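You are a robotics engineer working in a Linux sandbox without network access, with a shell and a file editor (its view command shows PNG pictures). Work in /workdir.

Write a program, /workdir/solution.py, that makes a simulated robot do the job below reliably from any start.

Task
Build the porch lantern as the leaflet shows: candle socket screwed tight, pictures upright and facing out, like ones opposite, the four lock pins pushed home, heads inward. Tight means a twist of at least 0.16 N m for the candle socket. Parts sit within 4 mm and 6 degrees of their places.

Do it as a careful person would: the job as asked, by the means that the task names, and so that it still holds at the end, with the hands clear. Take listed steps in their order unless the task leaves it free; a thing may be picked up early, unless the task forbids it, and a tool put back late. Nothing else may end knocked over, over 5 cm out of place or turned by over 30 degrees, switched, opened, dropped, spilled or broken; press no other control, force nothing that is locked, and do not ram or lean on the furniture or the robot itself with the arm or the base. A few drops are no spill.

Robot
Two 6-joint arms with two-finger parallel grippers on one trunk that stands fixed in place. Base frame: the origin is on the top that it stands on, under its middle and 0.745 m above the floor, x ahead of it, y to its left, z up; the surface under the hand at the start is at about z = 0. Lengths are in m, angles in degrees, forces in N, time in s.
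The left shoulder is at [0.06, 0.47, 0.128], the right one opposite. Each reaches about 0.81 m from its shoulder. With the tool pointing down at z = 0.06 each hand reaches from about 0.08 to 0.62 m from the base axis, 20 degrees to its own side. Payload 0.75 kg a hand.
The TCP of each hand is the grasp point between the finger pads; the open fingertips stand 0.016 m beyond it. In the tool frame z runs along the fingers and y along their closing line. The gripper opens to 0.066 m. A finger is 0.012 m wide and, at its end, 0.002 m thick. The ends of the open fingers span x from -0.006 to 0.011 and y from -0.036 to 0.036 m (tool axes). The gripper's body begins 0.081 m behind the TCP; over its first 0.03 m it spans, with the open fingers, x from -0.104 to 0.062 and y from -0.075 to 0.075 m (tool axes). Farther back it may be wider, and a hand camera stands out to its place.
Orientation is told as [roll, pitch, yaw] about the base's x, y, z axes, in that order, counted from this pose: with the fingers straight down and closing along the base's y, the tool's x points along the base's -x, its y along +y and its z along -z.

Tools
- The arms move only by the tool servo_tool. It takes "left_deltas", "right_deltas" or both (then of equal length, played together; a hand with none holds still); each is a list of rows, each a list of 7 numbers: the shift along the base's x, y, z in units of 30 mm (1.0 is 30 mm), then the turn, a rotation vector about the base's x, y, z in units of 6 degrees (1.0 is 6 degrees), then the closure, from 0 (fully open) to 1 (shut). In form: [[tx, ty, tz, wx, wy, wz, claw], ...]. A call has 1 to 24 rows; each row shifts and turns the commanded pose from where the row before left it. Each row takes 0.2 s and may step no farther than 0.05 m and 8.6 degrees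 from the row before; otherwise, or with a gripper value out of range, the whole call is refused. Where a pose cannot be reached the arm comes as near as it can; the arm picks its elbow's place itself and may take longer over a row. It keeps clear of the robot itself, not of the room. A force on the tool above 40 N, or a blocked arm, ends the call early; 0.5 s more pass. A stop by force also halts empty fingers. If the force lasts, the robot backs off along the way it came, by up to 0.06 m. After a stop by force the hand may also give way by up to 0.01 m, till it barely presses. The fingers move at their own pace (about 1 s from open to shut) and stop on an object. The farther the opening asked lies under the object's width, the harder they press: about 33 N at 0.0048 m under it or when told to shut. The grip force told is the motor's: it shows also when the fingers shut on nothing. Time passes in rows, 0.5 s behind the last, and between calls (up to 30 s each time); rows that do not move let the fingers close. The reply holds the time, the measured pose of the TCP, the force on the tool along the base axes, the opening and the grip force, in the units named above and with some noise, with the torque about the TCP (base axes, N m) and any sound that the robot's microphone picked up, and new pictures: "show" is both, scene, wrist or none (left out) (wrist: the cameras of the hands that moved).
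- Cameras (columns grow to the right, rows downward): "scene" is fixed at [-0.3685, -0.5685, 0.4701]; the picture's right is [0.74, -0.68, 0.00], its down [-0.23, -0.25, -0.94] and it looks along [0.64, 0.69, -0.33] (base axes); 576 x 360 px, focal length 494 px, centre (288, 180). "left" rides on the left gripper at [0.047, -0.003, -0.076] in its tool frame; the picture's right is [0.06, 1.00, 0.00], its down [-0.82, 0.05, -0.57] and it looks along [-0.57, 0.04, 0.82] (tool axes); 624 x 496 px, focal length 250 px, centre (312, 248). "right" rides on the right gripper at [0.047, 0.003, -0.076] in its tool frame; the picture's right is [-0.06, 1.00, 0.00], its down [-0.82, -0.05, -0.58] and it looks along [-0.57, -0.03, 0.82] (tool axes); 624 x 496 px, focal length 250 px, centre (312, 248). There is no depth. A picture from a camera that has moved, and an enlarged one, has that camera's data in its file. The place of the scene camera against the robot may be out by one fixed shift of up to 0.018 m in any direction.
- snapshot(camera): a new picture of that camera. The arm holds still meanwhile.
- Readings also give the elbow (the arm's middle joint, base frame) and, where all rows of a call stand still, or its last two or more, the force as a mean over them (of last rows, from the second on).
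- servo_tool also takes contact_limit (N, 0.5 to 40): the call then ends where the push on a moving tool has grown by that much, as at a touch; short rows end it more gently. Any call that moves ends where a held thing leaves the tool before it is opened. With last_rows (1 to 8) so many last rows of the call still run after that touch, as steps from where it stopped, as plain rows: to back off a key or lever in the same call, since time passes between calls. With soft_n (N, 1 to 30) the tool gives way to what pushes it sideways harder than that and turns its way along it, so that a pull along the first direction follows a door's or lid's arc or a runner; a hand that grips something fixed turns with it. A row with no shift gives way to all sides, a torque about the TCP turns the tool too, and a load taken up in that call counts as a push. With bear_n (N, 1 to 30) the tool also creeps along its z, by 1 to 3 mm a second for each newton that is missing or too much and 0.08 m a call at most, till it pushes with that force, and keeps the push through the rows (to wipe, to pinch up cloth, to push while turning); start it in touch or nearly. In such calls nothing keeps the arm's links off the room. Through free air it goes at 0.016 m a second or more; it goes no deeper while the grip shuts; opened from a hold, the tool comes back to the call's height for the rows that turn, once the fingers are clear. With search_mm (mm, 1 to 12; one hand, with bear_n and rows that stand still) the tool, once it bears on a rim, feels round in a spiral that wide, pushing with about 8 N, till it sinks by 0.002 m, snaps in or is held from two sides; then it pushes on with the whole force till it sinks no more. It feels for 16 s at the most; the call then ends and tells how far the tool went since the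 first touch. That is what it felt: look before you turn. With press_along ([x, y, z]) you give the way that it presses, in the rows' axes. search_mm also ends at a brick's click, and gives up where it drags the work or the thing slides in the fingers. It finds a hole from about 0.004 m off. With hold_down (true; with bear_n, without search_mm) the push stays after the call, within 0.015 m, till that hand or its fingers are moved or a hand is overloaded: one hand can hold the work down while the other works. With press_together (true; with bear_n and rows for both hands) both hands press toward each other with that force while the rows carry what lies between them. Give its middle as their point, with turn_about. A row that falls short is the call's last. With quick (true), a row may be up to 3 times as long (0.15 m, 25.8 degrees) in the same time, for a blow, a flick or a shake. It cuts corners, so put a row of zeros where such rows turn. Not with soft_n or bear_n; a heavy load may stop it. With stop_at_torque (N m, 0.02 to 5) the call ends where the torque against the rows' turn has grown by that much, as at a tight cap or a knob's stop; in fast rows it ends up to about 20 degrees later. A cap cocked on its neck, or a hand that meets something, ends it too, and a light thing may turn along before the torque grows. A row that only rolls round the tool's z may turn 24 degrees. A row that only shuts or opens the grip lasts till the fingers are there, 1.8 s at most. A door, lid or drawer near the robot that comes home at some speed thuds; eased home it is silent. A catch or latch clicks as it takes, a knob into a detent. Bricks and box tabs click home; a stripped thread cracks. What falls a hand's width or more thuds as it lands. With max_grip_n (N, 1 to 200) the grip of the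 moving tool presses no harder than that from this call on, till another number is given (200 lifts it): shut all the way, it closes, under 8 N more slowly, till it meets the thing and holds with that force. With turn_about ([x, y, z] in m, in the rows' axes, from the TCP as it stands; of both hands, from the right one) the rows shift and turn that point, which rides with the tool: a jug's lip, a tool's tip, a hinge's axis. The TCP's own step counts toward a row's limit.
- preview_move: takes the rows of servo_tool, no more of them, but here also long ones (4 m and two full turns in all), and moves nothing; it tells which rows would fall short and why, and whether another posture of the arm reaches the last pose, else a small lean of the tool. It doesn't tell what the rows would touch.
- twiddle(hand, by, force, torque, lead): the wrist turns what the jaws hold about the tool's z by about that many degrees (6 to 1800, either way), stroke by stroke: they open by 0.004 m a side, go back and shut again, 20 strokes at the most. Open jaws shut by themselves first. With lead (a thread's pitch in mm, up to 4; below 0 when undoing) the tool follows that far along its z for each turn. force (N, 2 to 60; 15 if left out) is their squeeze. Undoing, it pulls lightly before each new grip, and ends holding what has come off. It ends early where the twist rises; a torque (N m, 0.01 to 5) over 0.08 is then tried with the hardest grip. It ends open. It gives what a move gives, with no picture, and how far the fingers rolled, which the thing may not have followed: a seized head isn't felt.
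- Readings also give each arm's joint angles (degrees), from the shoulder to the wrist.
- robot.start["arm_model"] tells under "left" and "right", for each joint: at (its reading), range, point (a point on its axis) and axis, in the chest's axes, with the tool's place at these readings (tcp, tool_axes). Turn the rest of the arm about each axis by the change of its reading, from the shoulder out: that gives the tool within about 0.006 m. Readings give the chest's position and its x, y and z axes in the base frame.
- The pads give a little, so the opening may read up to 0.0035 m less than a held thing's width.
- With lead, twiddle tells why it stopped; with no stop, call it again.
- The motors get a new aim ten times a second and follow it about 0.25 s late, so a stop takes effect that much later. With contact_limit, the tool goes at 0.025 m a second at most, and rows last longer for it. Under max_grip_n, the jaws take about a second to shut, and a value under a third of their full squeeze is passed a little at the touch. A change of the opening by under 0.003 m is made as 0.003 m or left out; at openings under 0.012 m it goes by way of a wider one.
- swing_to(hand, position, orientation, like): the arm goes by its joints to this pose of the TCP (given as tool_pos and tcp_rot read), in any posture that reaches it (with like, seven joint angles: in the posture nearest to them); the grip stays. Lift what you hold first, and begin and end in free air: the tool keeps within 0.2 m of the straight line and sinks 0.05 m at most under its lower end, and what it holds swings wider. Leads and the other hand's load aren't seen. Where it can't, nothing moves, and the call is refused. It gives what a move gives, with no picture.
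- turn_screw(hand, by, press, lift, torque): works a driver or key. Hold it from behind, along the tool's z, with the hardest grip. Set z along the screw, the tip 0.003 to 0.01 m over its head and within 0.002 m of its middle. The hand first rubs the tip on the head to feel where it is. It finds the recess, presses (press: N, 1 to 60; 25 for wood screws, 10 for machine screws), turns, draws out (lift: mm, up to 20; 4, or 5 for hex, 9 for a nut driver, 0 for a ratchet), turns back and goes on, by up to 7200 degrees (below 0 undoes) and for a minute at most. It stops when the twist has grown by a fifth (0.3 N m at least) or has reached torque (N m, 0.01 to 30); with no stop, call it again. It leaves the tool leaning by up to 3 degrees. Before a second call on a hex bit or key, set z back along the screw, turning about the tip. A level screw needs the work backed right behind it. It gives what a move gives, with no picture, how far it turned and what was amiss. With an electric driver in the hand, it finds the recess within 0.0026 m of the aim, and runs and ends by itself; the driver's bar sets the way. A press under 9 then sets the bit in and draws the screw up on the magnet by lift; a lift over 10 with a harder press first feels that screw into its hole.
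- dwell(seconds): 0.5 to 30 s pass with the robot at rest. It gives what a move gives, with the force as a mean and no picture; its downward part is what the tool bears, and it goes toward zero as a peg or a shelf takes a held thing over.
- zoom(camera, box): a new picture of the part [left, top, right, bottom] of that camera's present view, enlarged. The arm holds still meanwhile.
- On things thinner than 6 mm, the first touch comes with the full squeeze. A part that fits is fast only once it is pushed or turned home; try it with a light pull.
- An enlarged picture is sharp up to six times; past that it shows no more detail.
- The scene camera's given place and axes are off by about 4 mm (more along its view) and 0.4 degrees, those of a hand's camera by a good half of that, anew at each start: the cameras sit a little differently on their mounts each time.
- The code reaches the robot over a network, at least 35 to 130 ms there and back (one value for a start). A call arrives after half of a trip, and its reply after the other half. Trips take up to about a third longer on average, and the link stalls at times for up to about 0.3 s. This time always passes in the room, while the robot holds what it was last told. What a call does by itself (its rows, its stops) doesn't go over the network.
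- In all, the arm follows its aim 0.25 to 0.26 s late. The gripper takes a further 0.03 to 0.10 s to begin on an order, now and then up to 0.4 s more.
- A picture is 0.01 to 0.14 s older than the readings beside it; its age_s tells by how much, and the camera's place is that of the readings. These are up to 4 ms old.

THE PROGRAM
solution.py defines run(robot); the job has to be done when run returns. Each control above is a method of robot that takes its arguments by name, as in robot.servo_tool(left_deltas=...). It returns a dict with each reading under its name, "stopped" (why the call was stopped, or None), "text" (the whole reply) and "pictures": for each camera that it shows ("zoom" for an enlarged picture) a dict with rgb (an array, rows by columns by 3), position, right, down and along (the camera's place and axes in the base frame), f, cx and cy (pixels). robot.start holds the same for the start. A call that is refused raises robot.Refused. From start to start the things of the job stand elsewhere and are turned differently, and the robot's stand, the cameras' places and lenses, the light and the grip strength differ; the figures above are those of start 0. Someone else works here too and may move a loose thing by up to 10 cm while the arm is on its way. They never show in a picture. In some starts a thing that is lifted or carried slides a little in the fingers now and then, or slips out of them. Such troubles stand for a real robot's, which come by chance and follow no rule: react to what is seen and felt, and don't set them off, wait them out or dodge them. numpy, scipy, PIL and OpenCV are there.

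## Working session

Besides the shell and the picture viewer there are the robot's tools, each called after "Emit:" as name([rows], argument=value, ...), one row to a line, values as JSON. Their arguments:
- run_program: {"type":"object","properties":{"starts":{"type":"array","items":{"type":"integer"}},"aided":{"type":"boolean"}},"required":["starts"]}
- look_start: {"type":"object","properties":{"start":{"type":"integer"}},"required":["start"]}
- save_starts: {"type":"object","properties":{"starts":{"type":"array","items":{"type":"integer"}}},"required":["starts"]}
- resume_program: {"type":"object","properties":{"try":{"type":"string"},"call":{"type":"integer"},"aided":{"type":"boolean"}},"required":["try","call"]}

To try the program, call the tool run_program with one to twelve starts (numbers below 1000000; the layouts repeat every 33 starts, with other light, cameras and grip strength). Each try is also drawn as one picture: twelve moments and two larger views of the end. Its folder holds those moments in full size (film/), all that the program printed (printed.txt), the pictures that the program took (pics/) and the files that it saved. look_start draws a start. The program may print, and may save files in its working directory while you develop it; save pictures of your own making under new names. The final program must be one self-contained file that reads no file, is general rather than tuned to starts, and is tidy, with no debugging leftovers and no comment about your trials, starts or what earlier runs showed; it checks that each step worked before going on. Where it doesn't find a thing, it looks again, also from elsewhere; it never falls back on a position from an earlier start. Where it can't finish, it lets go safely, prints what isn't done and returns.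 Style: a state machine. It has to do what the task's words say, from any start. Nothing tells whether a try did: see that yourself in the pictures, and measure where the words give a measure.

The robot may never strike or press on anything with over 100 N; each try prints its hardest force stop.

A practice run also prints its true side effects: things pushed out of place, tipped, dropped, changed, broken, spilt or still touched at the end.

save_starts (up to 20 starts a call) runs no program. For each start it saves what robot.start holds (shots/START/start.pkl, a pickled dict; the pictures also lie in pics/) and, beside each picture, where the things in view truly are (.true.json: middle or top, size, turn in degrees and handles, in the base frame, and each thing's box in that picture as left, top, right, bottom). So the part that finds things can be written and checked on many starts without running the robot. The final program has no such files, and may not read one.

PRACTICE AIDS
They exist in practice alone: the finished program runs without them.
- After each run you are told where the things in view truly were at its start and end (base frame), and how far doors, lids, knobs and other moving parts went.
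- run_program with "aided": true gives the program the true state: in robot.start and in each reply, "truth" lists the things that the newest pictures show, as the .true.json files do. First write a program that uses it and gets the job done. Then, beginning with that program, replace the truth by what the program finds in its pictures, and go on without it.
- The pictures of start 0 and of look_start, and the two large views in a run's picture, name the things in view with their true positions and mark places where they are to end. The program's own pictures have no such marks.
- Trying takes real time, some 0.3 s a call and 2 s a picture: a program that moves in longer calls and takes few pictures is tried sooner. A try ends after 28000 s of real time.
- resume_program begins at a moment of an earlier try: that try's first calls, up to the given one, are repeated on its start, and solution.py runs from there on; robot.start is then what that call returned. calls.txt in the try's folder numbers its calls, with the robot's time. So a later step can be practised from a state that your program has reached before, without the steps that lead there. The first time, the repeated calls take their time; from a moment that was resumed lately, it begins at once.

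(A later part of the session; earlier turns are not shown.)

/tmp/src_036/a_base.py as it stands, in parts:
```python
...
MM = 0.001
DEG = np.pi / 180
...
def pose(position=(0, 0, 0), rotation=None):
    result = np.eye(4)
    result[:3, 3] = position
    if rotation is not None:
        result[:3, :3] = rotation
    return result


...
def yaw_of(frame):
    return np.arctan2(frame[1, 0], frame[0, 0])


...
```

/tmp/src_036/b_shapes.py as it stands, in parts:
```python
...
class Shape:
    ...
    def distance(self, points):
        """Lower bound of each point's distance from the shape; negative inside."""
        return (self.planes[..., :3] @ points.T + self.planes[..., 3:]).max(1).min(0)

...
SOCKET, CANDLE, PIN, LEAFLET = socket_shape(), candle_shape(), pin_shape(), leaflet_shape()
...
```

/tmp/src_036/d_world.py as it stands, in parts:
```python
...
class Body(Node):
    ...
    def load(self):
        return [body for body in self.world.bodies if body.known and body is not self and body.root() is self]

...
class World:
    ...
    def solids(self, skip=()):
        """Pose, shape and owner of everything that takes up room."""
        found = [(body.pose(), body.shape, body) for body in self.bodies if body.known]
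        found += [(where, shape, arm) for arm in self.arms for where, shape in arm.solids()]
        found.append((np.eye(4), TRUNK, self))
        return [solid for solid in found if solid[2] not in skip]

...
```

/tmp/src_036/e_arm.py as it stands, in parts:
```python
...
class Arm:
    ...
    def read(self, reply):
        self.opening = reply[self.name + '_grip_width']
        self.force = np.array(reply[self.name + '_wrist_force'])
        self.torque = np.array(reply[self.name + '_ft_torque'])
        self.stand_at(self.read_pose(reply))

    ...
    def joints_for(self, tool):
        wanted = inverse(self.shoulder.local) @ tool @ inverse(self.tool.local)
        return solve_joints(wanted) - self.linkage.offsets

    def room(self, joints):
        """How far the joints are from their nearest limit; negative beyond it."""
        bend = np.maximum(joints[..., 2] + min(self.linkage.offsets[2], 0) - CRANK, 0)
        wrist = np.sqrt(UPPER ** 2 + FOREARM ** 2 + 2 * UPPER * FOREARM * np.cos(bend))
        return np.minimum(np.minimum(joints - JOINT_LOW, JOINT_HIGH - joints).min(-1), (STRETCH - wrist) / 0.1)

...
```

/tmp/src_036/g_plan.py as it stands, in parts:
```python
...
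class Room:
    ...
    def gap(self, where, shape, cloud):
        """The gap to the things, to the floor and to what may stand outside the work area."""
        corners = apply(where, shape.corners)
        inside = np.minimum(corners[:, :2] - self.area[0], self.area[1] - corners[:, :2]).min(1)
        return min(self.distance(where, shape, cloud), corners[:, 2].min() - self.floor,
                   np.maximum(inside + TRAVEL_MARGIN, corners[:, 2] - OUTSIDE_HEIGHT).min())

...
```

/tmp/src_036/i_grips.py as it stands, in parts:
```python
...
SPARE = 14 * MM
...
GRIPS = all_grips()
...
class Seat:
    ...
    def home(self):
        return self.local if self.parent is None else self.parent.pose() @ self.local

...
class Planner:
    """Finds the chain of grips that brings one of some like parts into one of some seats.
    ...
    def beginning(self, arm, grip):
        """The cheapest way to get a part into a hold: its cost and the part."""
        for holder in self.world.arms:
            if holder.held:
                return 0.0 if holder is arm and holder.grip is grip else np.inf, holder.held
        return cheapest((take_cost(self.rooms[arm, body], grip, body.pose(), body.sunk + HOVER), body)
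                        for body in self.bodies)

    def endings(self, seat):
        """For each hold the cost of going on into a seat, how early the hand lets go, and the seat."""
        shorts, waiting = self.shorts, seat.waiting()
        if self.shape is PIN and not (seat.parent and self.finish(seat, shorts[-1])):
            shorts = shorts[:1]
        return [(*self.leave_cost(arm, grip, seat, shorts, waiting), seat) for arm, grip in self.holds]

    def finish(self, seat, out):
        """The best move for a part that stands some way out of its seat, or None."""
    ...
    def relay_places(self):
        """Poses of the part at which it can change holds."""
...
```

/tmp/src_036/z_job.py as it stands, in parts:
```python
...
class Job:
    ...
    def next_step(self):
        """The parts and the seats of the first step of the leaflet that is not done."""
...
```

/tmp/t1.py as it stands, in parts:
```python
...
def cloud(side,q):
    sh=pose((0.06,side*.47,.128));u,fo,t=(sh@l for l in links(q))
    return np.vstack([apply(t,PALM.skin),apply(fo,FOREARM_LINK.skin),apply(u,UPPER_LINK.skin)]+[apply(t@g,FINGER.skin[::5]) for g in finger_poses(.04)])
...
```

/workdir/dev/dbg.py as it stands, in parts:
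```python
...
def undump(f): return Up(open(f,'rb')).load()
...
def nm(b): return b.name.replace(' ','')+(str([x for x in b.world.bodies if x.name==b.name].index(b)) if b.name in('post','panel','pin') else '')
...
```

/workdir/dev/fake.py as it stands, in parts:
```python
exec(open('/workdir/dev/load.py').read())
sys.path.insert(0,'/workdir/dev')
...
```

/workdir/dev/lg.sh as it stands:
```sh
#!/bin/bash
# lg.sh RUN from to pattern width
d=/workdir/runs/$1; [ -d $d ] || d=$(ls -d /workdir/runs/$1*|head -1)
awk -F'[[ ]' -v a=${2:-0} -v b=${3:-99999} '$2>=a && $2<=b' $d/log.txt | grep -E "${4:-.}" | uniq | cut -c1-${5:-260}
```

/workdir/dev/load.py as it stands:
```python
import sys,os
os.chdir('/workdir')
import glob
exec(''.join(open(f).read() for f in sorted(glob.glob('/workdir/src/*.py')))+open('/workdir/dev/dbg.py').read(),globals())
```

```bash
cd /workdir; cat > /tmp/r.py <<'E'
exec(open('/workdir/dev/load.py').read())
for f in ['036_start287/s1585_choose','036_start321/s1645_choose']:
    job,_,_=undump(f'runs/{f}.pkl')
    bodies,seats=job.next_step();print(f,[nm(b) for b in bodies],bodies[0].pose()[:3,3],yaw_of(bodies[0].pose())/DEG,seats[0].home()[:3,3],yaw_of(seats[0].home())/DEG)
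    P=Planner(job.world,bodies,seats)
    st=[P.beginning(*h)[0] for h in P.holds];en=[e[0] for e in P.endings(seats[0])]
    print(' starts',[(a.name[0],GRIPS[PIN].index(g),g.lean,round(c,1)) for (a,g),c in zip(P.holds,st) if c<np.inf])
    print(' ends',[(a.name[0],GRIPS[PIN].index(g),g.lean,round(c,1)) for (a,g),c in zip(P.holds,en) if c<np.inf])
    print(' finish',P.finish(seats[0],17*MM), len(P.relay_places()))
E
python /tmp/r.py; dev/lg.sh 036_start64 1525 1562 . 330
```

```text
036_start287/s1585_choose ['pin1'] [ 0.35 -0.15 -0.  ] 54.346789322776374 [0.28 0.17 0.19] 102.73083932996289
 starts []
 ends [('l', 0, 0, np.float64(1.9)), ('l', 1, 0, np.float64(1.9)), ('l', 2, 8, np.float64(2.1)), ('l', 3, 8, np.float64(2.1)), ('l', 4, 16, np.float64(2.1)), ('l', 5, 16, np.float64(2.2)), ('l', 6, 24, np.float64(2.4)), ('l', 7, 24, np.float64(2.1)), ('l', 16, -8, np.float64(1.7)), ('l', 17, -8, np.float64(1.7)), ('l', 18, -16, np.float64(1.6)), ('l', 19, -16, np.float64(1.6)), ('l', 20, -24, np.float64(1.7)), ('l', 21, -24, np.float64(1.6)), ('l', 22, -32, np.float64(1.7)), ('l', 23, -32, np.float64(1.7)), ('l', 26, 0, np.float64(1.5)), ('l', 27, 0, np.float64(1.5)), ('l', 28, 8, np.float64(1.5)), ('l', 29, 8, np.float64(1.5)), ('l', 30, 16, np.float64(1.6)), ('l', 31, 16, np.float64(1.6)), ('l', 32, 24, np.float64(1.7)), ('l', 33, 24, np.float64(1.6)), ('l', 34, 32, np.float64(1.7)), ('l', 35, 32, np.float64(1.7)), ('l', 42, -8, np.float64(1.5)), ('l', 43, -8, np.float64(1.6)), ('l', 44, -16, np.float64(1.5)), ('l', 45, -16, np.float64(1.6)), ('l', 46, -24, np.float64(2.5)), ('l', 47, -24, np.float64(2.2)), ('l', 52, 0, np.float64(1.4)), ('l', 53, 8, np.float64(1.5)), ('l', 54, 16, np.float64(1.5)), ('l', 55, 24, np.float64(1.5)), ('l', 56, 32, np.float64(1.5)), ('l',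 57, 40, np.float64(1.6)), ('l', 60, -8, np.float64(1.4)), ('l', 61, -16, np.float64(1.5)), ('l', 62, -24, np.float64(1.5)), ('l', 63, -32, np.float64(1.5)), ('l', 64, -40, np.float64(1.5)), ('l', 65, 0, np.float64(1.5)), ('l', 66, 8, np.float64(1.5)), ('l', 67, 16, np.float64(1.5)), ('l', 68, 24, np.float64(1.5)), ('l', 69, 32, np.float64(1.5)), ('l', 70, 40, np.float64(1.5)), ('l', 71, 48, np.float64(1.5)), ('l', 72, 56, np.float64(1.5)), ('l', 73, -8, np.float64(1.5)), ('l', 74, -16, np.float64(1.5)), ('l', 75, -24, np.float64(1.5)), ('l', 76, -32, np.float64(1.5)), ('l', 77, -40, np.float64(1.6)), ('r', 13, 48, np.float64(2.5))]
 finish <__main__.Move object at 0x7f53a6991550> 1188
036_start321/s1645_choose ['pin3'] [ 0.47  0.01 -0.  ] 71.07597373235868 [0.29 0.12 0.19] 84.85703777270167
 starts []
 ends [('l', 0, 0, np.float64(1.6)), ('l', 1, 0, np.float64(1.6)), ('l', 2, 8, np.float64(1.6)), ('l', 3, 8, np.float64(1.6)), ('l', 4, 16, np.float64(1.7)), ('l', 5, 16, np.float64(1.8)), ('l', 16, -8, np.float64(1.6)), ('l', 17, -8, np.float64(1.6)), ('l', 18, -16, np.float64(1.6)), ('l', 19, -16, np.float64(1.6)), ('l', 20, -24, np.float64(1.8)), ('l', 21, -24, np.float64(1.6)), ('l', 22, -32, np.float64(1.8)), ('l', 23, -32, np.float64(1.7)), ('l', 26, 0, np.float64(1.6)), ('l', 27, 0, np.float64(1.6)), ('l', 28, 8, np.float64(1.6)), ('l', 29, 8, np.float64(1.6)), ('l', 30, 16, np.float64(1.6)), ('l', 31, 16, np.float64(1.6)), ('l', 32, 24, np.float64(1.8)), ('l', 33, 24, np.float64(1.6)), ('l', 34, 32, np.float64(1.8)), ('l', 35, 32, np.float64(1.7)), ('l', 42, -8, np.float64(1.6)), ('l', 43, -8, np.float64(1.6)), ('l', 44, -16, np.float64(1.7)), ('l', 45, -16, np.float64(1.8)), ('l', 52, 0, np.float64(1.5)), ('l', 53, 8, np.float64(1.5)), ('l', 54, 16, np.float64(1.5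)), ('l', 55, 24, np.float64(2.0)), ('l', 60, -8, np.float64(1.5)), ('l', 61, -16, np.float64(1.5)), ('l', 62, -24, np.float64(1.5)), ('l', 63, -32, np.float64(1.5)), ('l', 64, -40, np.float64(1.5)), ('l', 65, 0, np.float64(1.5)), ('l', 66, 8, np.float64(1.5)), ('l', 67, 16, np.float64(1.5)), ('l', 68, 24, np.float64(1.5)), ('l', 69, 32, np.float64(1.5)), ('l', 70, 40, np.float64(1.5)), ('l', 71, 48, np.float64(1.5)), ('l', 72, 56, np.float64(1.5)), ('l', 73, -8, np.float64(1.5)), ('l', 74, -16, np.float64(1.5)), ('l', 75, -24, np.float64(2.1)), ('r', 8, 32, np.float64(1.8)), ('r', 9, 32, np.float64(1.7)), ('r', 10, 40, np.float64(1.8)), ('r', 11, 40, np.float64(1.7)), ('r', 13, 48, np.float64(1.9)), ('r', 47, -24, np.float64(3.1)), ('r', 48, -32, np.float64(2.4)), ('r', 49, -32, np.float64(2.3)), ('r', 50, -40, np.float64(1.8)), ('r', 51, -40, np.float64(1.8))]
 finish <__main__.Move object at 0x7f53a6990750> 1272
[1525 p256 2256s] o256 left z2.5 Gbase 649 0.66 s3.1 1.1|pin1 96 0.77 s1.5 1.0|frame 233 0.88 s1.0 0.2|post3 73 0.68 s3.4 0.6|panel2 179 0.85 s2.3 0.5
[1525 p256 2256s] SEATED pin1 [-0.5 -0.1  0.2 -0.7 -1.  -0.3] dd 0.21 fast True base [326.8  59.6] 26.6
[1525 p256 2256s] == choose real 4525 cpu 353
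[1525 p256 2256s] PLAN 5.0 pin3 left grip59 lean56 [-7. -7. 23.] -> [320. 400.   0.] short0 4s
[1525 p256 2256s] == approach real 4532 cpu 357
[1525 p256 2256s] MOVE pin3 left grip59 lean56 [-7. -7. 23.] -> [320. 400.   0.] short0
[1526 p256 2264s]  grip l 28.0 -> 27.9 0.1 shift [0.9 0.2 3.2]
[1529 p256 2276s]  mv l 26  at [ 70.6 304.4  61.4] miss [ 1.8 -1.1 -1.1] [-0.1 -0.6 -0.2] F [0.3, -0.4, 4.3] Mz -0.05 w 27.9 eq [-0.1, 0.1, -0.4, 0.3, -0.3, -0.1] sag [-0.0, 0.4, 0.5, 0.1, -0.1, -0.0]
[1530 p257 2276s] o257 left z3.1 pin3 149 0.70 s0.5 0.3
[1532 p257 2279s]  mv l 4  at [ 33.  311.   38.2] miss [ 0.9 -0.2  0.7] [-0.3 -0.4 -0.2] F [1.5, -0.5, 4.9] Mz -0.13 w 27.9 eq [0.0, -0.4, -0.0, 0.2, 0.0, 0.0] sag [0.0, 0.2, 0.4, 0.2, -0.0, -0.0]
[1533 p258 2279s] o258 left z2.3 pin3 156 0.70 s0.5 0.2
[1533 p258 2279s] == grasp real 4571 cpu 359
[1536 p258 2282s] ["left hand out of reach, approached as far as the arm can: row 1 (row 1: the arm would meet the robot's body; short by 0.004 m and 0.0 degrees)"]
[1537 p258 2283s]  adv l left 19.6 (lat|left|F) 1.4|22.3|4 1.0|19.6|4 0.9|19.3|-2 rot [ 0.1 -0.2  0. ] w 27.9
[1543 p258 2289s]  adv l left 0.0 (lat|left|F) 1.1|21.5|5 1.6|16.0|4 1.2|12.4|6 1.1|7.3|5 0.9|2.4|6 1.0|0.0|5 rot [ 0.1  0.1 -0.1] w 27.9
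[1543 p258 2289s] FAILED grasp the fingers did not get round the pin
[1543 p258 2289s] == recover real 4586 cpu 359
[1545 p258 2291s] == choose real 4588 cpu 359
[1545 p258 2291s] PLAN 5.5 pin3 left grip59 lean56 [-7. -7. 23.] -> [320. 400.   0.] short0 3s
[1545 p258 2291s] == approach real 4592 cpu 363
[1545 p258 2291s] MOVE pin3 left grip59 lean56 [-7. -7. 23.] -> [320. 400.   0.] short0
[1546 p258 2295s]  grip l 28.0 -> 27.9 0.0 shift [ 0.4 -0.5 -0.3]
[1548 p258 2298s]  mv l 3  at [ 70.2 304.6  60.7] miss [ 1.2 -0.6 -1.8] [-0.  0. -0.] F [-0.9, -0.7, -6.3] Mz 0.08 w 27.9 eq [0.1, 0.5, -0.2, 0.1, -0.3, 0.3] sag [0.1, 0.5, 0.3, 0.3, -0.2, 0.1]
[1549 p259 2298s] o259 left z3.1 pin3 159 0.67 s0.2 0.1
[1551 p259 2301s]  mv l 4  at [ 33.5 308.5  36.6] miss [ 1.3 -2.6 -0.9] [-0.3 -0.1 -0. ] F [2.0, -1.9, 4.8] Mz -0.15 w 27.9 eq [-0.1, 0.4, -0.5, -0.2, -0.1, 0.2] sag [0.0, 0.7, 0.1, 0.2, -0.3, 0.2]
[1552 p260 2301s] o260 left z2.3 pin3 141 0.71 s0.4 0.1
[1552 p260 2301s] == grasp real 4610 cpu 364
[1555 p260 2304s] ["left hand out of reach, approached as far as the arm can: row 1 (row 1: the arm would meet the robot's body; short by 0.004 m and 0.0 degrees)"]
[1556 p260 2305s]  adv l left 19.3 (lat|left|F) 1.8|21.5|3 0.8|19.3|4 0.7|19.1|-2 rot [ 0.2 -0.1  0.1] w 27.9
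[1562 p260 2311s]  adv l left 0.1 (lat|left|F) 0.8|22.5|5 1.4|17.8|5 0.7|12.2|6 1.0|6.3|5 0.6|1.6|5 0.5|0.1|6 rot [-0.2  0.3  0.1] w 27.9
[1562 p260 2311s] FAILED grasp the fingers did not get round the pin
[1562 p260 2311s] == recover real 4622 cpu 365
```

```bash
cd /workdir; cat > /tmp/r.py <<'E'
exec(open('/workdir/dev/load.py').read())
def parts(room,joints,op):
    arm=room.arm;solids=arm.solids(joints,op);near=room.cloud
    return (np.array([room.gap(*solids[0],near),room.gap(*solids[1],near),room.gap(*solids[2],near)-5*MM,room.distance(*solids[3],room.cloud[~room.pedestal])-10*MM])*1e3).round()
for f in ['036_start321/s1645_choose','036_start64/s1525_choose']:
    job,_,_=undump(f'runs/{f}.pkl')
    bodies,seats=job.next_step();b=bodies[0];print(f,b.pose()[:3,3],yaw_of(b.pose())/DEG, [(nm(x),x.pose()[:3,3],round(yaw_of(x.pose())/DEG)) for x in (job.base,job.leaflet,job.rack,job.holder) if x.known])
    P=Planner(job.world,bodies,seats)
    for a,g in P.holds:
        t=b.pose()@g.pose;q=a.joints_for(t)
        if a.room(q)>-6*DEG and ('64' in f or parts(P.rooms[a,b],q,g.width+SPARE).min()>-6): print(' ',a.name[0],GRIPS[PIN].index(g),g.lean,'room %.0f'%(a.room(q)/DEG),(q/DEG).round(),parts(P.rooms[a,b],q,g.width+SPARE),'%.1f'%P.beginning(a,g)[0])
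E
python /tmp/r.py; grep -h "PLAN\|MOVE" runs/036_start321/log.txt | head -3 | cut -c1-200; grep "^\[[0-9]* p[0-9]* [0-9]*s\] base " runs/036_start321/log.txt | head -2; grep -h "meet the robot" runs/*/log.txt | cut -d']' -f2- | cut -c1-150 | sed 's/[0-9.]\+/N/g' | sort | uniq -c
```

```text
036_start321/s1645_choose [ 0.47  0.01 -0.  ] 71.07597373235868 [('base', array([ 0.35,  0.06, -0.  ]), 85), ('leaflet', array([0.54, 0.04, 0.  ]), 1), ('panelholder', array([ 0.38, -0.25, -0.  ]), 89), ('postholder', array([ 0.27,  0.26, -0.  ]), 98)]
  l 0 0 room -3 [ -48.   70.   11.   -2.   99. -121.] [ -5.   7. -23. -33.] inf
  l 1 0 room -3 [ -48.   70.   11.   -2.   99. -121.] [ -7.   7. -24. -33.] inf
  l 2 8 room -3 [ -50.   71.   11.    5.  103. -122.] [ -7.   5. -28. -36.] inf
  l 3 8 room -3 [ -50.   71.   11.    5.  103. -122.] [ -9.   5. -28. -37.] inf
  l 4 16 room -3 [ -52.   71.   11.   12.  107. -123.] [-12.   4. -29. -38.] inf
  l 5 16 room -3 [ -52.   71.   11.   12.  107. -123.] [-12.   4. -29. -38.] inf
  l 6 24 room -4 [ -54.   72.   11.   19.  111. -123.] [ -8.   3. -29. -38.] inf
  l 7 24 room -4 [ -54.   72.   11.   19.  111. -123.] [ -7.   3. -29. -38.] inf
  l 8 32 room -5 [ -56.   73.   11.   26.  115. -122.] [ -7.   0. -30. -38.] inf
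  l 9 32 room -5 [ -56.   73.   11.   25.  115. -122.] [ -7.  -1. -30. -38.] inf
  l 16 -8 room -3 [ -45.   70.   11.   -9.   96. -119.] [  5.   9. -15. -38.] inf
  l 17 -8 room -3 [ -46.   70.   11.   -9.   96. -120.] [  4.   9. -16. -38.] inf
  l 18 -16 room 1 [ -43.   62.   29.  -16.   84. -115.] [ 10.  10. -11. -30.] inf
  l 19 -16 room 1 [ -43.   63.   27.  -16.   84. -116.] [ 10.  10. -11. -31.] inf
  l 20 -24 room 8 [ -41.   57.   40.  -25.   75. -109.] [ 10.  10.  -9. -19.] inf
  l 21 -24 room 8 [ -41.   57.   39.  -25.   76. -110.] [ 10.  10. -10. -20.] inf
  l 22 -32 room 13 [ -38.   55.   48.  -34.   70. -102.] [ 10.  10.  -9. -11.] inf
  l 23 -32 room 13 [ -38.   55.   47.  -34.   70. -102.] [ 10.  10.  -9. -13.] inf
  l 24 -40 room 14 [-36.  54.  53. -44.  67. -94.] [10. 10. -5.  9.] inf
  l 25 -40 room 14 [-36.  54.  52. -44.  67. -94.] [10. 10. -5.  6.] inf
  l 26 0 room -3 [-48.  70.  11.  -2.  99.  59.] [  7.  -3. -25. -33.] inf
  l 27 0 room -3 [-48.  70.  11.  -2.  99.  58.] [  7.  -6. -25. -34.] inf
  l 28 8 room -3 [-46.  70.  11.  -9.  96.  60.] [  9.   4. -16. -38.] inf
  l 29 8 room -3 [-46.  70.  11.  -9.  96.  60.] [  9.   3. -16. -37.] inf
  l 30 16 room 0 [-43.  63.  26. -16.  85.  64.] [ 10.  10. -12. -31.] inf
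  l 31 16 room -1 [-44.  64.  24. -16.  86.  64.] [ 10.  10. -14. -33.] inf
  l 32 24 room 7 [-41.  58.  39. -24.  76.  70.] [ 10.  10.  -9. -22.] inf
  l 33 24 room 6 [-41.  58.  38. -24.  76.  70.] [ 10.  10. -10. -24.] inf
  l 34 32 room 13 [-39.  55.  47. -34.  71.  77.] [ 10.  10.  -9. -14.] inf
  l 35 32 room 13 [-39.  55.  46. -34.  71.  77.] [ 10.  10.  -9. -17.] inf
  l 36 40 room 14 [-36.  54.  52. -43.  67.  85.] [10. 10. -5.  5.] inf
  l 37 40 room 14 [-37.  54.  52. -43.  67.  85.] [10. 10. -5.  3.] inf
  l 38 48 room 14 [-34.  54.  56. -54.  66.  94.] [10. 10. -5. 23.] inf
  l 39 48 room 14 [-35.  54.  56. -53.  66.  93.] [10. 10. -5. 21.] inf
  l 40 56 room 13 [-32.  55.  59. -63.  67. 102.] [10. 10. -5. 25.] inf
  l 41 56 room 13 [-33.  55.  58. -63.  67. 101.] [10. 10. -5. 25.] inf
  l 42 -8 room -3 [-50.  71.  11.   5. 103.  57.] [  5.  -8. -29. -37.] inf
  l 43 -8 room -3 [-51.  71.  11.   5. 103.  57.] [  5. -10. -29. -38.] inf
  l 44 -16 room -3 [-53.  71.  11.  12. 107.  57.] [  4. -12. -30. -38.] inf
  l 45 -16 room -3 [-53.  71.  11.  12. 107.  57.] [  3. -11. -30. -37.] inf
  l 46 -24 room -4 [-55.  72.  11.  19. 111.  57.] [  3.  -7. -30. -38.] inf
  l 47 -24 room -4 [-55.  72.  11.  19. 111.  57.] [  3.  -6. -30. -38.] inf
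  l 48 -32 room -6 [-56.  74.  11.  25. 115.  57.] [ -0.  -8. -30. -37.] inf
  l 49 -32 room -6 [-56.  74.  11.  25. 115.  57.] [ -1.  -9. -30. -37.] inf
  l 52 0 room -3 [-48.  70.  11.  -2. 100. 149.] [  3.  11. -25. -30.] inf
  l 53 8 room -3 [-47.  70.  11.  -6. 106. 149.] [ -6.   3. -22. -37.] inf
  l 54 16 room -3 [-46.  71.  11. -10. 113. 149.] [ -7.  -5. -22. -38.] inf
  l 55 24 room -4 [-45.  72.  11. -13. 119. 149.] [-11.  -8. -25. -38.] inf
  l 56 32 room -5 [-44.  73.  11. -18. 125. 148.] [ -9. -11. -28. -38.] inf
  l 60 -8 room 0 [-49.  62.  27.   3.  85. 147.] [  9.  14. -28. -22.] inf
  l 61 -16 room 15 [-51.  52.  48.   8.  68. 143.] [  1.  14. -29. -32.] inf
  l 62 -24 room 22 [-53.  46.  60.  15.  56. 137.] [ -6.  12. -29. -37.] inf
  l 63 -32 room 25 [-54.  43.  70.  25.  45. 127.] [-12.   6. -29. -33.] inf
  l 64 -40 room 27 [-56.  41.  77.  40.  37. 112.] [-12.  -1. -33. -37.] inf
  l 65 0 room -3 [-48.  70.  11.  -2. 100. -31.] [ 11.  -0. -23. -31.] inf
  l 66 8 room -2 [-49.  66.  18.   2.  90. -32.] [ 14.   9. -28. -20.] inf
  l 67 16 room 12 [-51.  53.  45.   8.  70. -36.] [ 14.   1. -29. -31.] inf
  l 68 24 room 21 [-52.  47.  58.  14.  57. -42.] [ 12.  -6. -29. -38.] inf
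  l 69 32 room 25 [-54.  43.  68.  24.  46. -52.] [  6. -12. -28. -35.] inf
  l 70 40 room 27 [-55.  41.  76.  39.  38. -66.] [ -1. -12. -33. -37.] inf
  l 71 48 room 24 [-57.  40.  82.  59.  33. -86.] [ -5. -12. -31. -38.] inf
  l 72 56 room 25 [ -58.   40.   87.   82.   34. -109.] [-10. -11. -29. -37.] inf
  l 73 -8 room -3 [-47.  70.  11.  -6. 106. -31.] [  1.  -5. -19. -38.] inf
  l 74 -16 room -3 [-45.  71.  11.  -9. 113. -31.] [ -5. -11. -18. -38.] inf
  l 75 -24 room -4 [-44.  72.  11. -13. 119. -31.] [ -7. -12. -19. -38.] inf
  l 76 -32 room -6 [-43.  74.  11. -17. 125. -32.] [-12.  -9. -18. -37.] inf
  r 0 0 room -3 [ 50.  71.  11.  -1.  97. -18.] [ -3.   7. -22. -13.] inf
  r 1 0 room -3 [ 50.  71.  11.  -1.  97. -18.] [ -2.   7. -21. -13.] inf
  r 2 8 room -1 [ 49.  65.  23.   2.  84. -19.] [  6.  10. -19.  -7.] inf
  r 3 8 room 0 [ 49.  62.  27.   2.  81. -20.] [  6.  10. -20.  -6.] inf
  r 4 16 room 14 [ 48.  53.  47.   6.  64. -22.] [  6.  10. -20.   3.] inf
  r 5 16 room 15 [ 48.  52.  49.   6.  63. -23.] [  6.  10. -20.   4.] inf
  r 6 24 room 22 [ 47.  46.  61.  12.  50. -28.] [  6.  10. -20.  16.] inf
  r 7 24 room 22 [ 47.  46.  62.  12.  49. -28.] [  4.  10. -20.  19.] inf
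  r 8 32 room 25 [ 46.  43.  71.  21.  38. -37.] [  2.  10. -19.  25.] inf
  r 9 32 room 26 [ 46.  42.  72.  22.  37. -37.] [  2.  10. -17.  25.] inf
  r 10 40 room 19 [ 44.  40.  79.  37.  28. -52.] [  1.  10. -12.  25.] inf
  r 11 40 room 18 [ 44.  40.  80.  38.  27. -53.] [ 2. 10. -9. 25.] inf
  r 12 48 room 13 [ 43.  39.  85.  64.  22. -79.] [ 0. 10. -3. 25.] inf
  r 13 48 room 13 [ 43.  39.  86.  65.  22. -80.] [ 1. 10. -1. 25.] inf
  r 14 56 room 14 [  42.   39.   90.   95.   23. -111.] [-0. 10.  5. 25.] inf
  r 15 56 room 14 [  42.   39.   91.   96.   23. -112.] [ 0. 10.  5. 25.] inf
  r 16 -8 room -3 [ 51.  71.  11.  -3. 104. -18.] [-12.   4. -26. -19.] inf
  r 17 -8 room -3 [ 51.  71.  11.  -4. 104. -18.] [-11.   4. -25. -18.] inf
  r 18 -16 room -4 [ 52.  72.  11.  -6. 110. -18.] [-11.   1. -29. -27.] inf
  r 19 -16 room -4 [ 52.  72.  11.  -6. 110. -18.] [-11.   1. -28. -26.] inf
  r 20 -24 room -5 [ 53.  73.  11.  -9. 117. -18.] [ -1.   0. -29. -36.] inf
  r 21 -24 room -5 [ 53.  73.  11.  -9. 117. -18.] [ -1.   0. -29. -36.] inf
  r 26 0 room -3 [ 50.  71.  11.  -1.  97. 162.] [  8.  -1. -20. -12.] inf
  r 27 0 room -3 [ 50.  71.  11.  -1.  97. 162.] [  8.  -0. -20. -12.] inf
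  r 28 8 room -3 [ 51.  71.  11.  -4. 104. 162.] [  4. -10. -25. -17.] inf
  r 29 8 room -3 [ 51.  71.  11.  -4. 104. 162.] [  4.  -9. -24. -17.] inf
  r 30 16 room -4 [ 52.  72.  11.  -6. 111. 162.] [  2. -12. -29. -26.] inf
  r 31 16 room -4 [ 52.  72.  11.  -6. 111. 162.] [  2. -12. -29. -25.] inf
  r 32 24 room -5 [ 53.  73.  11.  -9. 117. 162.] [  0.  -5. -28. -34.] inf
  r 33 24 room -5 [ 52.  73.  11.  -9. 117. 162.] [  0.  -4. -28. -34.] inf
  r 34 32 room -6 [ 53.  74.  11. -12. 123. 161.] [  0.   0. -32. -36.] inf
  r 35 32 room -6 [ 53.  74.  11. -12. 123. 161.] [  0.   1. -31. -37.] inf
  r 42 -8 room 1 [ 49.  61.  29.   3.  80. 160.] [ 10.   6. -19.  -6.] inf
  r 43 -8 room 3 [ 49.  60.  32.   3.  79. 160.] [ 10.   6. -20.  -5.] inf
  r 44 -16 room 11 [ 48.  51.  50.   7.  63. 157.] [ 10.   6. -20.   5.] inf
  r 45 -16 room 11 [ 48.  51.  51.   7.  62. 157.] [ 10.   6. -20.   6.] inf
  r 46 -24 room 16 [ 47.  46.  62.  12.  49. 152.] [ 10.   6. -20.  20.] inf
  r 47 -24 room 17 [ 47.  45.  64.  13.  48. 151.] [ 10.   4. -20.  22.] inf
  r 48 -32 room 25 [ 45.  42.  72.  22.  37. 143.] [ 10.   2. -15.  25.] inf
  r 49 -32 room 26 [ 45.  42.  73.  22.  36. 142.] [ 10.   2. -13.  25.] inf
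  r 50 -40 room 18 [ 44.  40.  80.  38.  27. 126.] [10.  1. -8. 25.] inf
  r 51 -40 room 18 [ 44.  39.  81.  39.  27. 125.] [10.  2. -6. 25.] inf
  r 52 0 room -3 [  50.   70.   11.   -1.   97. -108.] [ 10.  11. -29. -11.] inf
  r 53 8 room -3 [  48.   71.   11.    7.  100. -109.] [ 10.  10. -29.   5.] inf
  r 54 16 room -3 [  45.   71.   11.   14.  103. -110.] [  8.   9. -28.  25.] inf
  r 55 24 room -4 [  43.   72.   11.   21.  106. -110.] [  8.   5. -22.  25.] inf
  r 56 32 room -5 [  41.   73.   11.   29.  109. -110.] [  8.  -0. -15.  25.] inf
  r 60 -8 room -3 [  53.   70.   11.   -8.   94. -106.] [  5.  13. -29. -27.] inf
  r 61 -16 room -3 [  55.   71.   11.  -16.   92. -104.] [  0.  14. -29. -32.] inf
  r 62 -24 room 0 [ 58.  64.  27. -24.  82. -99.] [ -6.  12. -29. -21.] inf
  r 63 -32 room 4 [ 60.  61.  35. -33.  78. -93.] [-12.   6. -29. -29.] inf
  r 64 -40 room 7 [ 63.  60.  39. -41.  75. -87.] [-12.  -1. -33. -38.] inf
  r 65 0 room -3 [50. 70. 11. -1. 97. 72.] [ 11.  10. -20. -10.] inf
  r 66 8 room -3 [52. 70. 11. -8. 94. 73.] [ 12.   5. -28. -25.] inf
  r 67 16 room -3 [ 55.  71.  11. -16.  92.  75.] [ 14.  -0. -29. -31.] inf
  r 68 24 room -0 [ 58.  64.  25. -24.  83.  80.] [ 12.  -6. -29. -24.] inf
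  r 69 32 room 4 [ 60.  61.  34. -33.  78.  86.] [  6. -12. -28. -27.] inf
  r 70 40 room 7 [ 62.  60.  39. -41.  75.  92.] [ -1. -12. -33. -38.] inf
  r 71 48 room 7 [ 64.  61.  42. -50.  75.  98.] [ -5. -12. -31. -38.] inf
  r 72 56 room 6 [ 66.  62.  44. -59.  75. 104.] [-10. -11. -29. -37.] inf
  r 73 -8 room -3 [ 47.  71.  11.   7. 100.  70.] [  9.   9. -14.   9.] inf
  r 74 -16 room -3 [ 45.  71.  11.  14. 103.  70.] [  8.   8. -14.  25.] inf
  r 75 -24 room -4 [ 43.  72.  11.  21. 106.  69.] [ 4.  8. -5. 25.] inf
  r 76 -32 room -6 [ 41.  74.  11.  28. 109.  69.] [-2.  8. -7. 25.] inf
036_start64/s1525_choose [0.01 0.32 0.  ] 81.01754535543097 [('base', array([0.33, 0.06, 0.  ]), 27), ('leaflet', array([ 0.55,  0.15, -0.  ]), -3), ('panelholder', array([ 0.38, -0.18,  0.  ]), -95), ('postholder', array([0.3 , 0.29, 0.  ]), 64)]
  l 0 0 room -3 [-109.  -21.  155.   -2.   45.  169.] [ 11.  11. -13.  25.] inf
  l 1 0 room -3 [-109.  -20.  155.   -2.   45.  169.] [ 11.  11. -10.  25.] inf
  l 2 8 room -4 [-107.  -15.  150.   -3.   51.  172.] [11. 11. -8. 25.] inf
  l 3 8 room -4 [-107.  -14.  150.   -3.   51.  172.] [11. 11. -9. 25.] inf
  l 4 16 room -5 [-106.   -8.  145.   -4.   58.  173.] [ 11.  11. -11.  25.] inf
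  l 5 16 room -5 [-106.   -8.  145.   -4.   58.  173.] [ 11.  11. -11.  25.] inf
  l 26 0 room -3 [-108.  -20.  155.   -2.   45.  -11.] [11. 11. -6. 25.] inf
  l 27 0 room -2 [-108.  -19.  154.   -2.   44.  -10.] [11. 11. -7. 25.] inf
  l 42 -8 room 2 [-107.  -13.  150.   -3.   51.   -8.] [11. 11. -9. 25.] inf
  l 43 -8 room 3 [-107.  -13.  149.   -3.   51.   -8.] [11. 11. -9. 25.] inf
  l 44 -16 room 7 [-106.   -7.  145.   -4.   58.   -7.] [ 11.  11. -11.  25.] inf
  l 45 -16 room 8 [-106.   -7.  144.   -4.   58.   -7.] [ 11.  11. -12.  25.] inf
  l 46 -24 room 12 [-105.   -1.  140.   -5.   64.   -6.] [ 11.  11. -13.  25.] inf
  l 47 -24 room 13 [-105.   -0.  139.   -5.   64.   -5.] [ 11.  11. -14.  25.] inf
  l 48 -32 room 17 [-105.    6.  135.   -5.   70.   -5.] [ 11.  11. -15.  25.] inf
  l 49 -32 room 17 [-105.    6.  135.   -5.   70.   -5.] [ 11.  11. -16.  25.] inf
  l 50 -40 room 21 [-104.   12.  131.   -5.   76.   -4.] [ 11.  11. -17.  25.] inf
  l 51 -40 room 22 [-104.   12.  130.   -5.   77.   -4.] [ 11.  11. -18.  25.] inf
  l 52 0 room -3 [-110.  -21.  155.   -2.   46.   78.] [ 15.  15. -48.  25.] inf
  l 53 8 room -3 [-99. -22. 155. -13.  46.  96.] [ 15.  15. -34.  25.] inf
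  l 54 16 room -3 [-89. -20. 155. -23.  49. 113.] [ 15.  15. -18.  25.] inf
  l 55 24 room -3 [-80. -16. 155. -30.  53. 127.] [15. 15.  0. 25.] inf
  l 56 32 room -2 [-72. -11. 154. -36.  57. 139.] [15. 15.  7. 25.] inf
  l 57 40 room -1 [-66.  -5. 153. -39.  62. 149.] [15. 15.  7. 25.] inf
  l 58 48 room 1 [-61.   2. 151. -41.  66. 156.] [15. 15.  7. 25.] 2.4
  l 59 56 room 3 [-57.   9. 149. -42.  71. 162.] [15. 15. 10. 25.] 1.7
  l 60 -8 room -1 [-119.  -19.  153.    8.   48.   62.] [ 15.  15. -67.  25.] inf
  l 61 -16 room 0 [-127.  -15.  152.   16.   52.   49.] [ 15.  15. -84.  25.] inf
  l 62 -24 room 2 [-134.  -10.  150.   21.   57.   38.] [ 15.  15. -98.  25.] inf
  l 63 -32 room 4 [-140.   -5.  148.   25.   61.   30.] [   8.   15. -109.   25.] inf
  l 64 -40 room 6 [-144.    1.  145.   27.   66.   24.] [  -0.    9. -116.   25.] inf
  l 65 0 room -3 [-108.  -21.  155.   -2.   46. -100.] [15. 15.  9. 25.] inf
  l 66 8 room -2 [-117.  -20.  154.    8.   48. -116.] [15. 15. -5. 25.] inf
  l 67 16 room -0 [-126.  -16.  152.   16.   52. -130.] [ 15.  15. -30.  25.] inf
  l 68 24 room 2 [-133.  -11.  150.   22.   57. -141.] [ 15.  15. -51.  25.] inf
  l 69 32 room 4 [-139.   -6.  148.   25.   62. -149.] [ 15.   8. -72.  25.] inf
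  l 70 40 room 6 [-144.    0.  146.   28.   67. -155.] [  9.  -0. -96.  25.] inf
  l 71 48 room 3 [-147.    7.  143.   29.   71. -161.] [   2.   -7. -124.   25.] inf
  l 72 56 room 0 [-150.   13.  141.   31.   76. -165.] [  -3.  -12. -149.   25.] inf
  l 73 -8 room -3 [-98. -22. 155. -13.  46. -82.] [15. 15.  9. 25.] inf
  l 74 -16 room -3 [-88. -20. 155. -23.  49. -65.] [15. 15.  7. 25.] inf
  l 75 -24 room -3 [-79. -16. 155. -30.  52. -51.] [15. 15.  7. 25.] inf
  l 76 -32 room -2 [-71. -10. 154. -36.  57. -40.] [15. 15.  7. 25.] inf
  l 77 -40 room -1 [-65.  -4. 153. -39.  61. -30.] [15. 15.  7. 25.] inf
  r 0 0 room -4 [95. 72. 11. -3. 96. 10.] [-11. -11.   7.  -8.] inf
  r 1 0 room -4 [95. 72. 11. -3. 96. 10.] [-10. -11.   7.  -8.] inf
  r 2 8 room -4 [95. 72. 11. -5. 88. 11.] [ -8.  -8.   4. -12.] inf
  r 3 8 room -4 [95. 72. 11. -5. 88. 11.] [ -8.  -8.   4. -12.] inf
  r 4 16 room -4 [96. 72. 11. -7. 80. 12.] [ -4.  -4.   1. -16.] inf
  r 5 16 room -4 [96. 72. 11. -7. 80. 12.] [ -4.  -4.   0. -16.] inf
  r 6 24 room -5 [96. 73. 11. -9. 72. 13.] [ -0.  -0.  -3. -20.] inf
  r 7 24 room -5 [96. 73. 11. -9. 72. 13.] [ -0.  -0.  -3. -21.] inf
  r 8 32 room -6 [ 97.  74.  11. -12.  63.  14.] [  4.   4.  -7. -25.] inf
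  r 9 32 room -6 [ 97.  74.  11. -12.  63.  14.] [  4.   4.  -7. -26.] inf
  r 16 -8 room -5 [ 94.  73.  11.  -1. 103.  10.] [-13. -13.   7.  -4.] inf
  r 17 -8 room -5 [ 94.  73.  11.  -1. 103.  10.] [-12. -12.   7.  -5.] inf
  r 18 -16 room -5 [ 94.  73.  11.   0. 110.  10.] [-13. -13.  -5.  -7.] inf
  r 19 -16 room -5 [ 94.  73.  11.   0. 110.  10.] [-13. -13.  -4.  -7.] inf
  r 20 -24 room -6 [ 94.  74.  11.   2. 117.  11.] [-12. -12.  -5.  -6.] inf
  r 21 -24 room -6 [ 94.  74.  11.   2. 117.  11.] [-12. -12.  -5.  -6.] inf
  r 26 0 room -4 [  95.   72.   11.   -3.   96. -170.] [-10. -10. -21.  -8.] inf
  r 27 0 room -4 [  95.   72.   11.   -3.   96. -169.] [-10. -10. -21.  -9.] inf
  r 28 8 room -4 [  94.   72.   11.   -1.  103. -170.] [-12. -12. -21.  -5.] inf
  r 29 8 room -4 [  94.   72.   11.   -1.  103. -170.] [-12. -12. -21.  -5.] inf
  r 30 16 room -5 [  94.   73.   11.    0.  110. -170.] [-13. -13. -25.  -6.] inf
  r 31 16 room -5 [  94.   73.   11.    0.  111. -170.] [-13. -13. -25.  -6.] inf
  r 32 24 room -6 [  94.   74.   11.    2.  118. -169.] [-12. -12. -21.  -6.] inf
  r 33 24 room -6 [  94.   74.   11.    2.  118. -169.] [-12. -12. -21.  -7.] inf
  r 42 -8 room -4 [  95.   72.   11.   -5.   88. -169.] [ -7.  -7. -15. -12.] inf
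  r 43 -8 room -4 [  95.   72.   11.   -5.   88. -169.] [ -7.  -7. -15. -13.] inf
  r 44 -16 room -4 [  96.   72.   11.   -7.   80. -168.] [ -4.  -4.  -5. -17.] inf
  r 45 -16 room -4 [  96.   72.   11.   -7.   80. -168.] [ -3.  -3.  -5. -17.] inf
  r 46 -24 room -5 [  96.   73.   11.   -9.   72. -167.] [  0.   0.  -4. -21.] inf
  r 47 -24 room -5 [  97.   73.   11.   -9.   72. -167.] [  1.   1.  -4. -22.] inf
  r 48 -32 room -6 [  97.   74.   11.  -12.   63. -166.] [  4.   4.  -8. -26.] inf
  r 49 -32 room -6 [  97.   74.   11.  -12.   63. -166.] [  4.   5.  -8. -26.] inf
  r 52 0 room -4 [ 95.  72.  11.  -3.  96. -79.] [ -8.  -8. -34.  -9.] inf
  r 53 8 room -4 [ 93.  72.  11.   5.  94. -81.] [ -7.  -7. -27.   3.] inf
  r 54 16 room -4 [ 91.  72.  11.  13.  93. -82.] [ -5.  -5. -18.  17.] inf
  r 55 24 room -5 [ 89.  73.  11.  21.  92. -84.] [-3. -3. -6. 21.] inf
  r 56 32 room -6 [ 87.  74.  11.  29.  91. -86.] [ 0.  1.  8. 25.] inf
  r 60 -8 room -4 [ 97.  72.  11. -11.  98. -78.] [ -8.  -8. -46. -19.] inf
  r 61 -16 room -5 [ 99.  73.  11. -19. 100. -78.] [ -7.  -7. -56. -29.] inf
  r 62 -24 room -5 [101.  73.  11. -26. 102. -77.] [ -5.  -5. -62. -35.] inf
  r 65 0 room -4 [ 95.  72.  11.  -3.  96. 100.] [-7. -8. 12. -6.] inf
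  r 66 8 room -4 [ 97.  72.  11. -11.  98. 101.] [ -8.  -8.   7. -16.] inf
  r 67 16 room -4 [ 99.  72.  11. -19. 100. 102.] [ -7.  -7.  -3. -28.] inf
  r 68 24 room -5 [101.  73.  11. -26. 102. 103.] [ -5.  -6. -25. -34.] inf
  r 73 -8 room -4 [93. 72. 11.  5. 94. 99.] [-6. -7. 17.  2.] inf
  r 74 -16 room -4 [90. 72. 11. 13. 93. 97.] [-5. -5. 20. 17.] inf
  r 75 -24 room -5 [88. 73. 11. 21. 92. 96.] [-2. -2. 18. 23.] inf
[118 p53 218s] PLAN 2.1 socket left grip120 lean24 [ 0.  4. 32.] -> [400. 280.   0.] short0 3s
[118 p53 218s] MOVE socket left grip120 lean24 [ 0.  4. 32.] -> [400. 280.   0.] short0
[163 p58 281s] PLAN 0.9 socket left grip26 lean0 [ 0.  0. 33.] -> [346.  64.  34.] short0 2s
[118 p53 218s] base [346  65  21] 85; frame [469 439  22] 129; socket [359 -68  15] -3; candle [165  -6  37] 7; postholder [274 260  16] 98; panelholder [ 383 -245   13] 89; leaflet [621  42 132] 1; post0 [312 231 105] 97; post1 [302 296 106] 98; post2 [236 287 106] 84; post3 [247 223 106] 87; panel0 [ 453 -246   77] 90; panel1 [ 401 -245   77] 90; panel2 [ 357 -244   77] 89; panel3 [ 321 -246   77] 90; pin0 [177 139   8] -41; pin1 [266 422   8] 24; pin2 [476 257   8] -15; pin3 [156  19   8] 89
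[520 p91 817s] base [346  64  21] 85; frame [469 438  22] 129; socket [346  64  49] -155; candle [346  63  86] -36; postholder [274 258  16] 98; panelholder [ 383 -247   13] 89; leaflet [621  40 132] 1; post0 [311 230 105] 7; post1 [301 295 106] 8; post2 [237 285 106] -81; post3 [246 221 106] -81; panel0 [ 453 -249   77] 89; panel1 [ 401 -247   77] 89; panel2 [ 357 -245   77] 89; panel3 [ 321 -246   77] 89; pin0 [177 137   8] -41; pin1 [265 420   8] 24; pin2 [476 255   8] -15; pin3 [470  18   8] 71
      8  ["left hand out of reach, approached as far as the arm can: row N (row N: the arm would meet the robot's body; short by N m and N degrees)"]
      4  ["right hand out of reach, approached as far as the arm can: row N (row N: the arm would meet the robot's body; short by N m and N degrees)"]
```

```bash
cd /workdir; ls runs/036_start64/ | grep -v "pkl\|jpg"; ls runs/036_start64/film
```

```text
calls.txt
film
film.png
log.txt
moves.txt
pics
printed.txt
solution.py
00_0s.png
01_58s.png
02_128s.png
03_237s.png
04_367s.png
05_571s.png
06_839s.png
07_1032s.png
08_1275s.png
09_1658s.png
10_2047s.png
11_2459s.png
```

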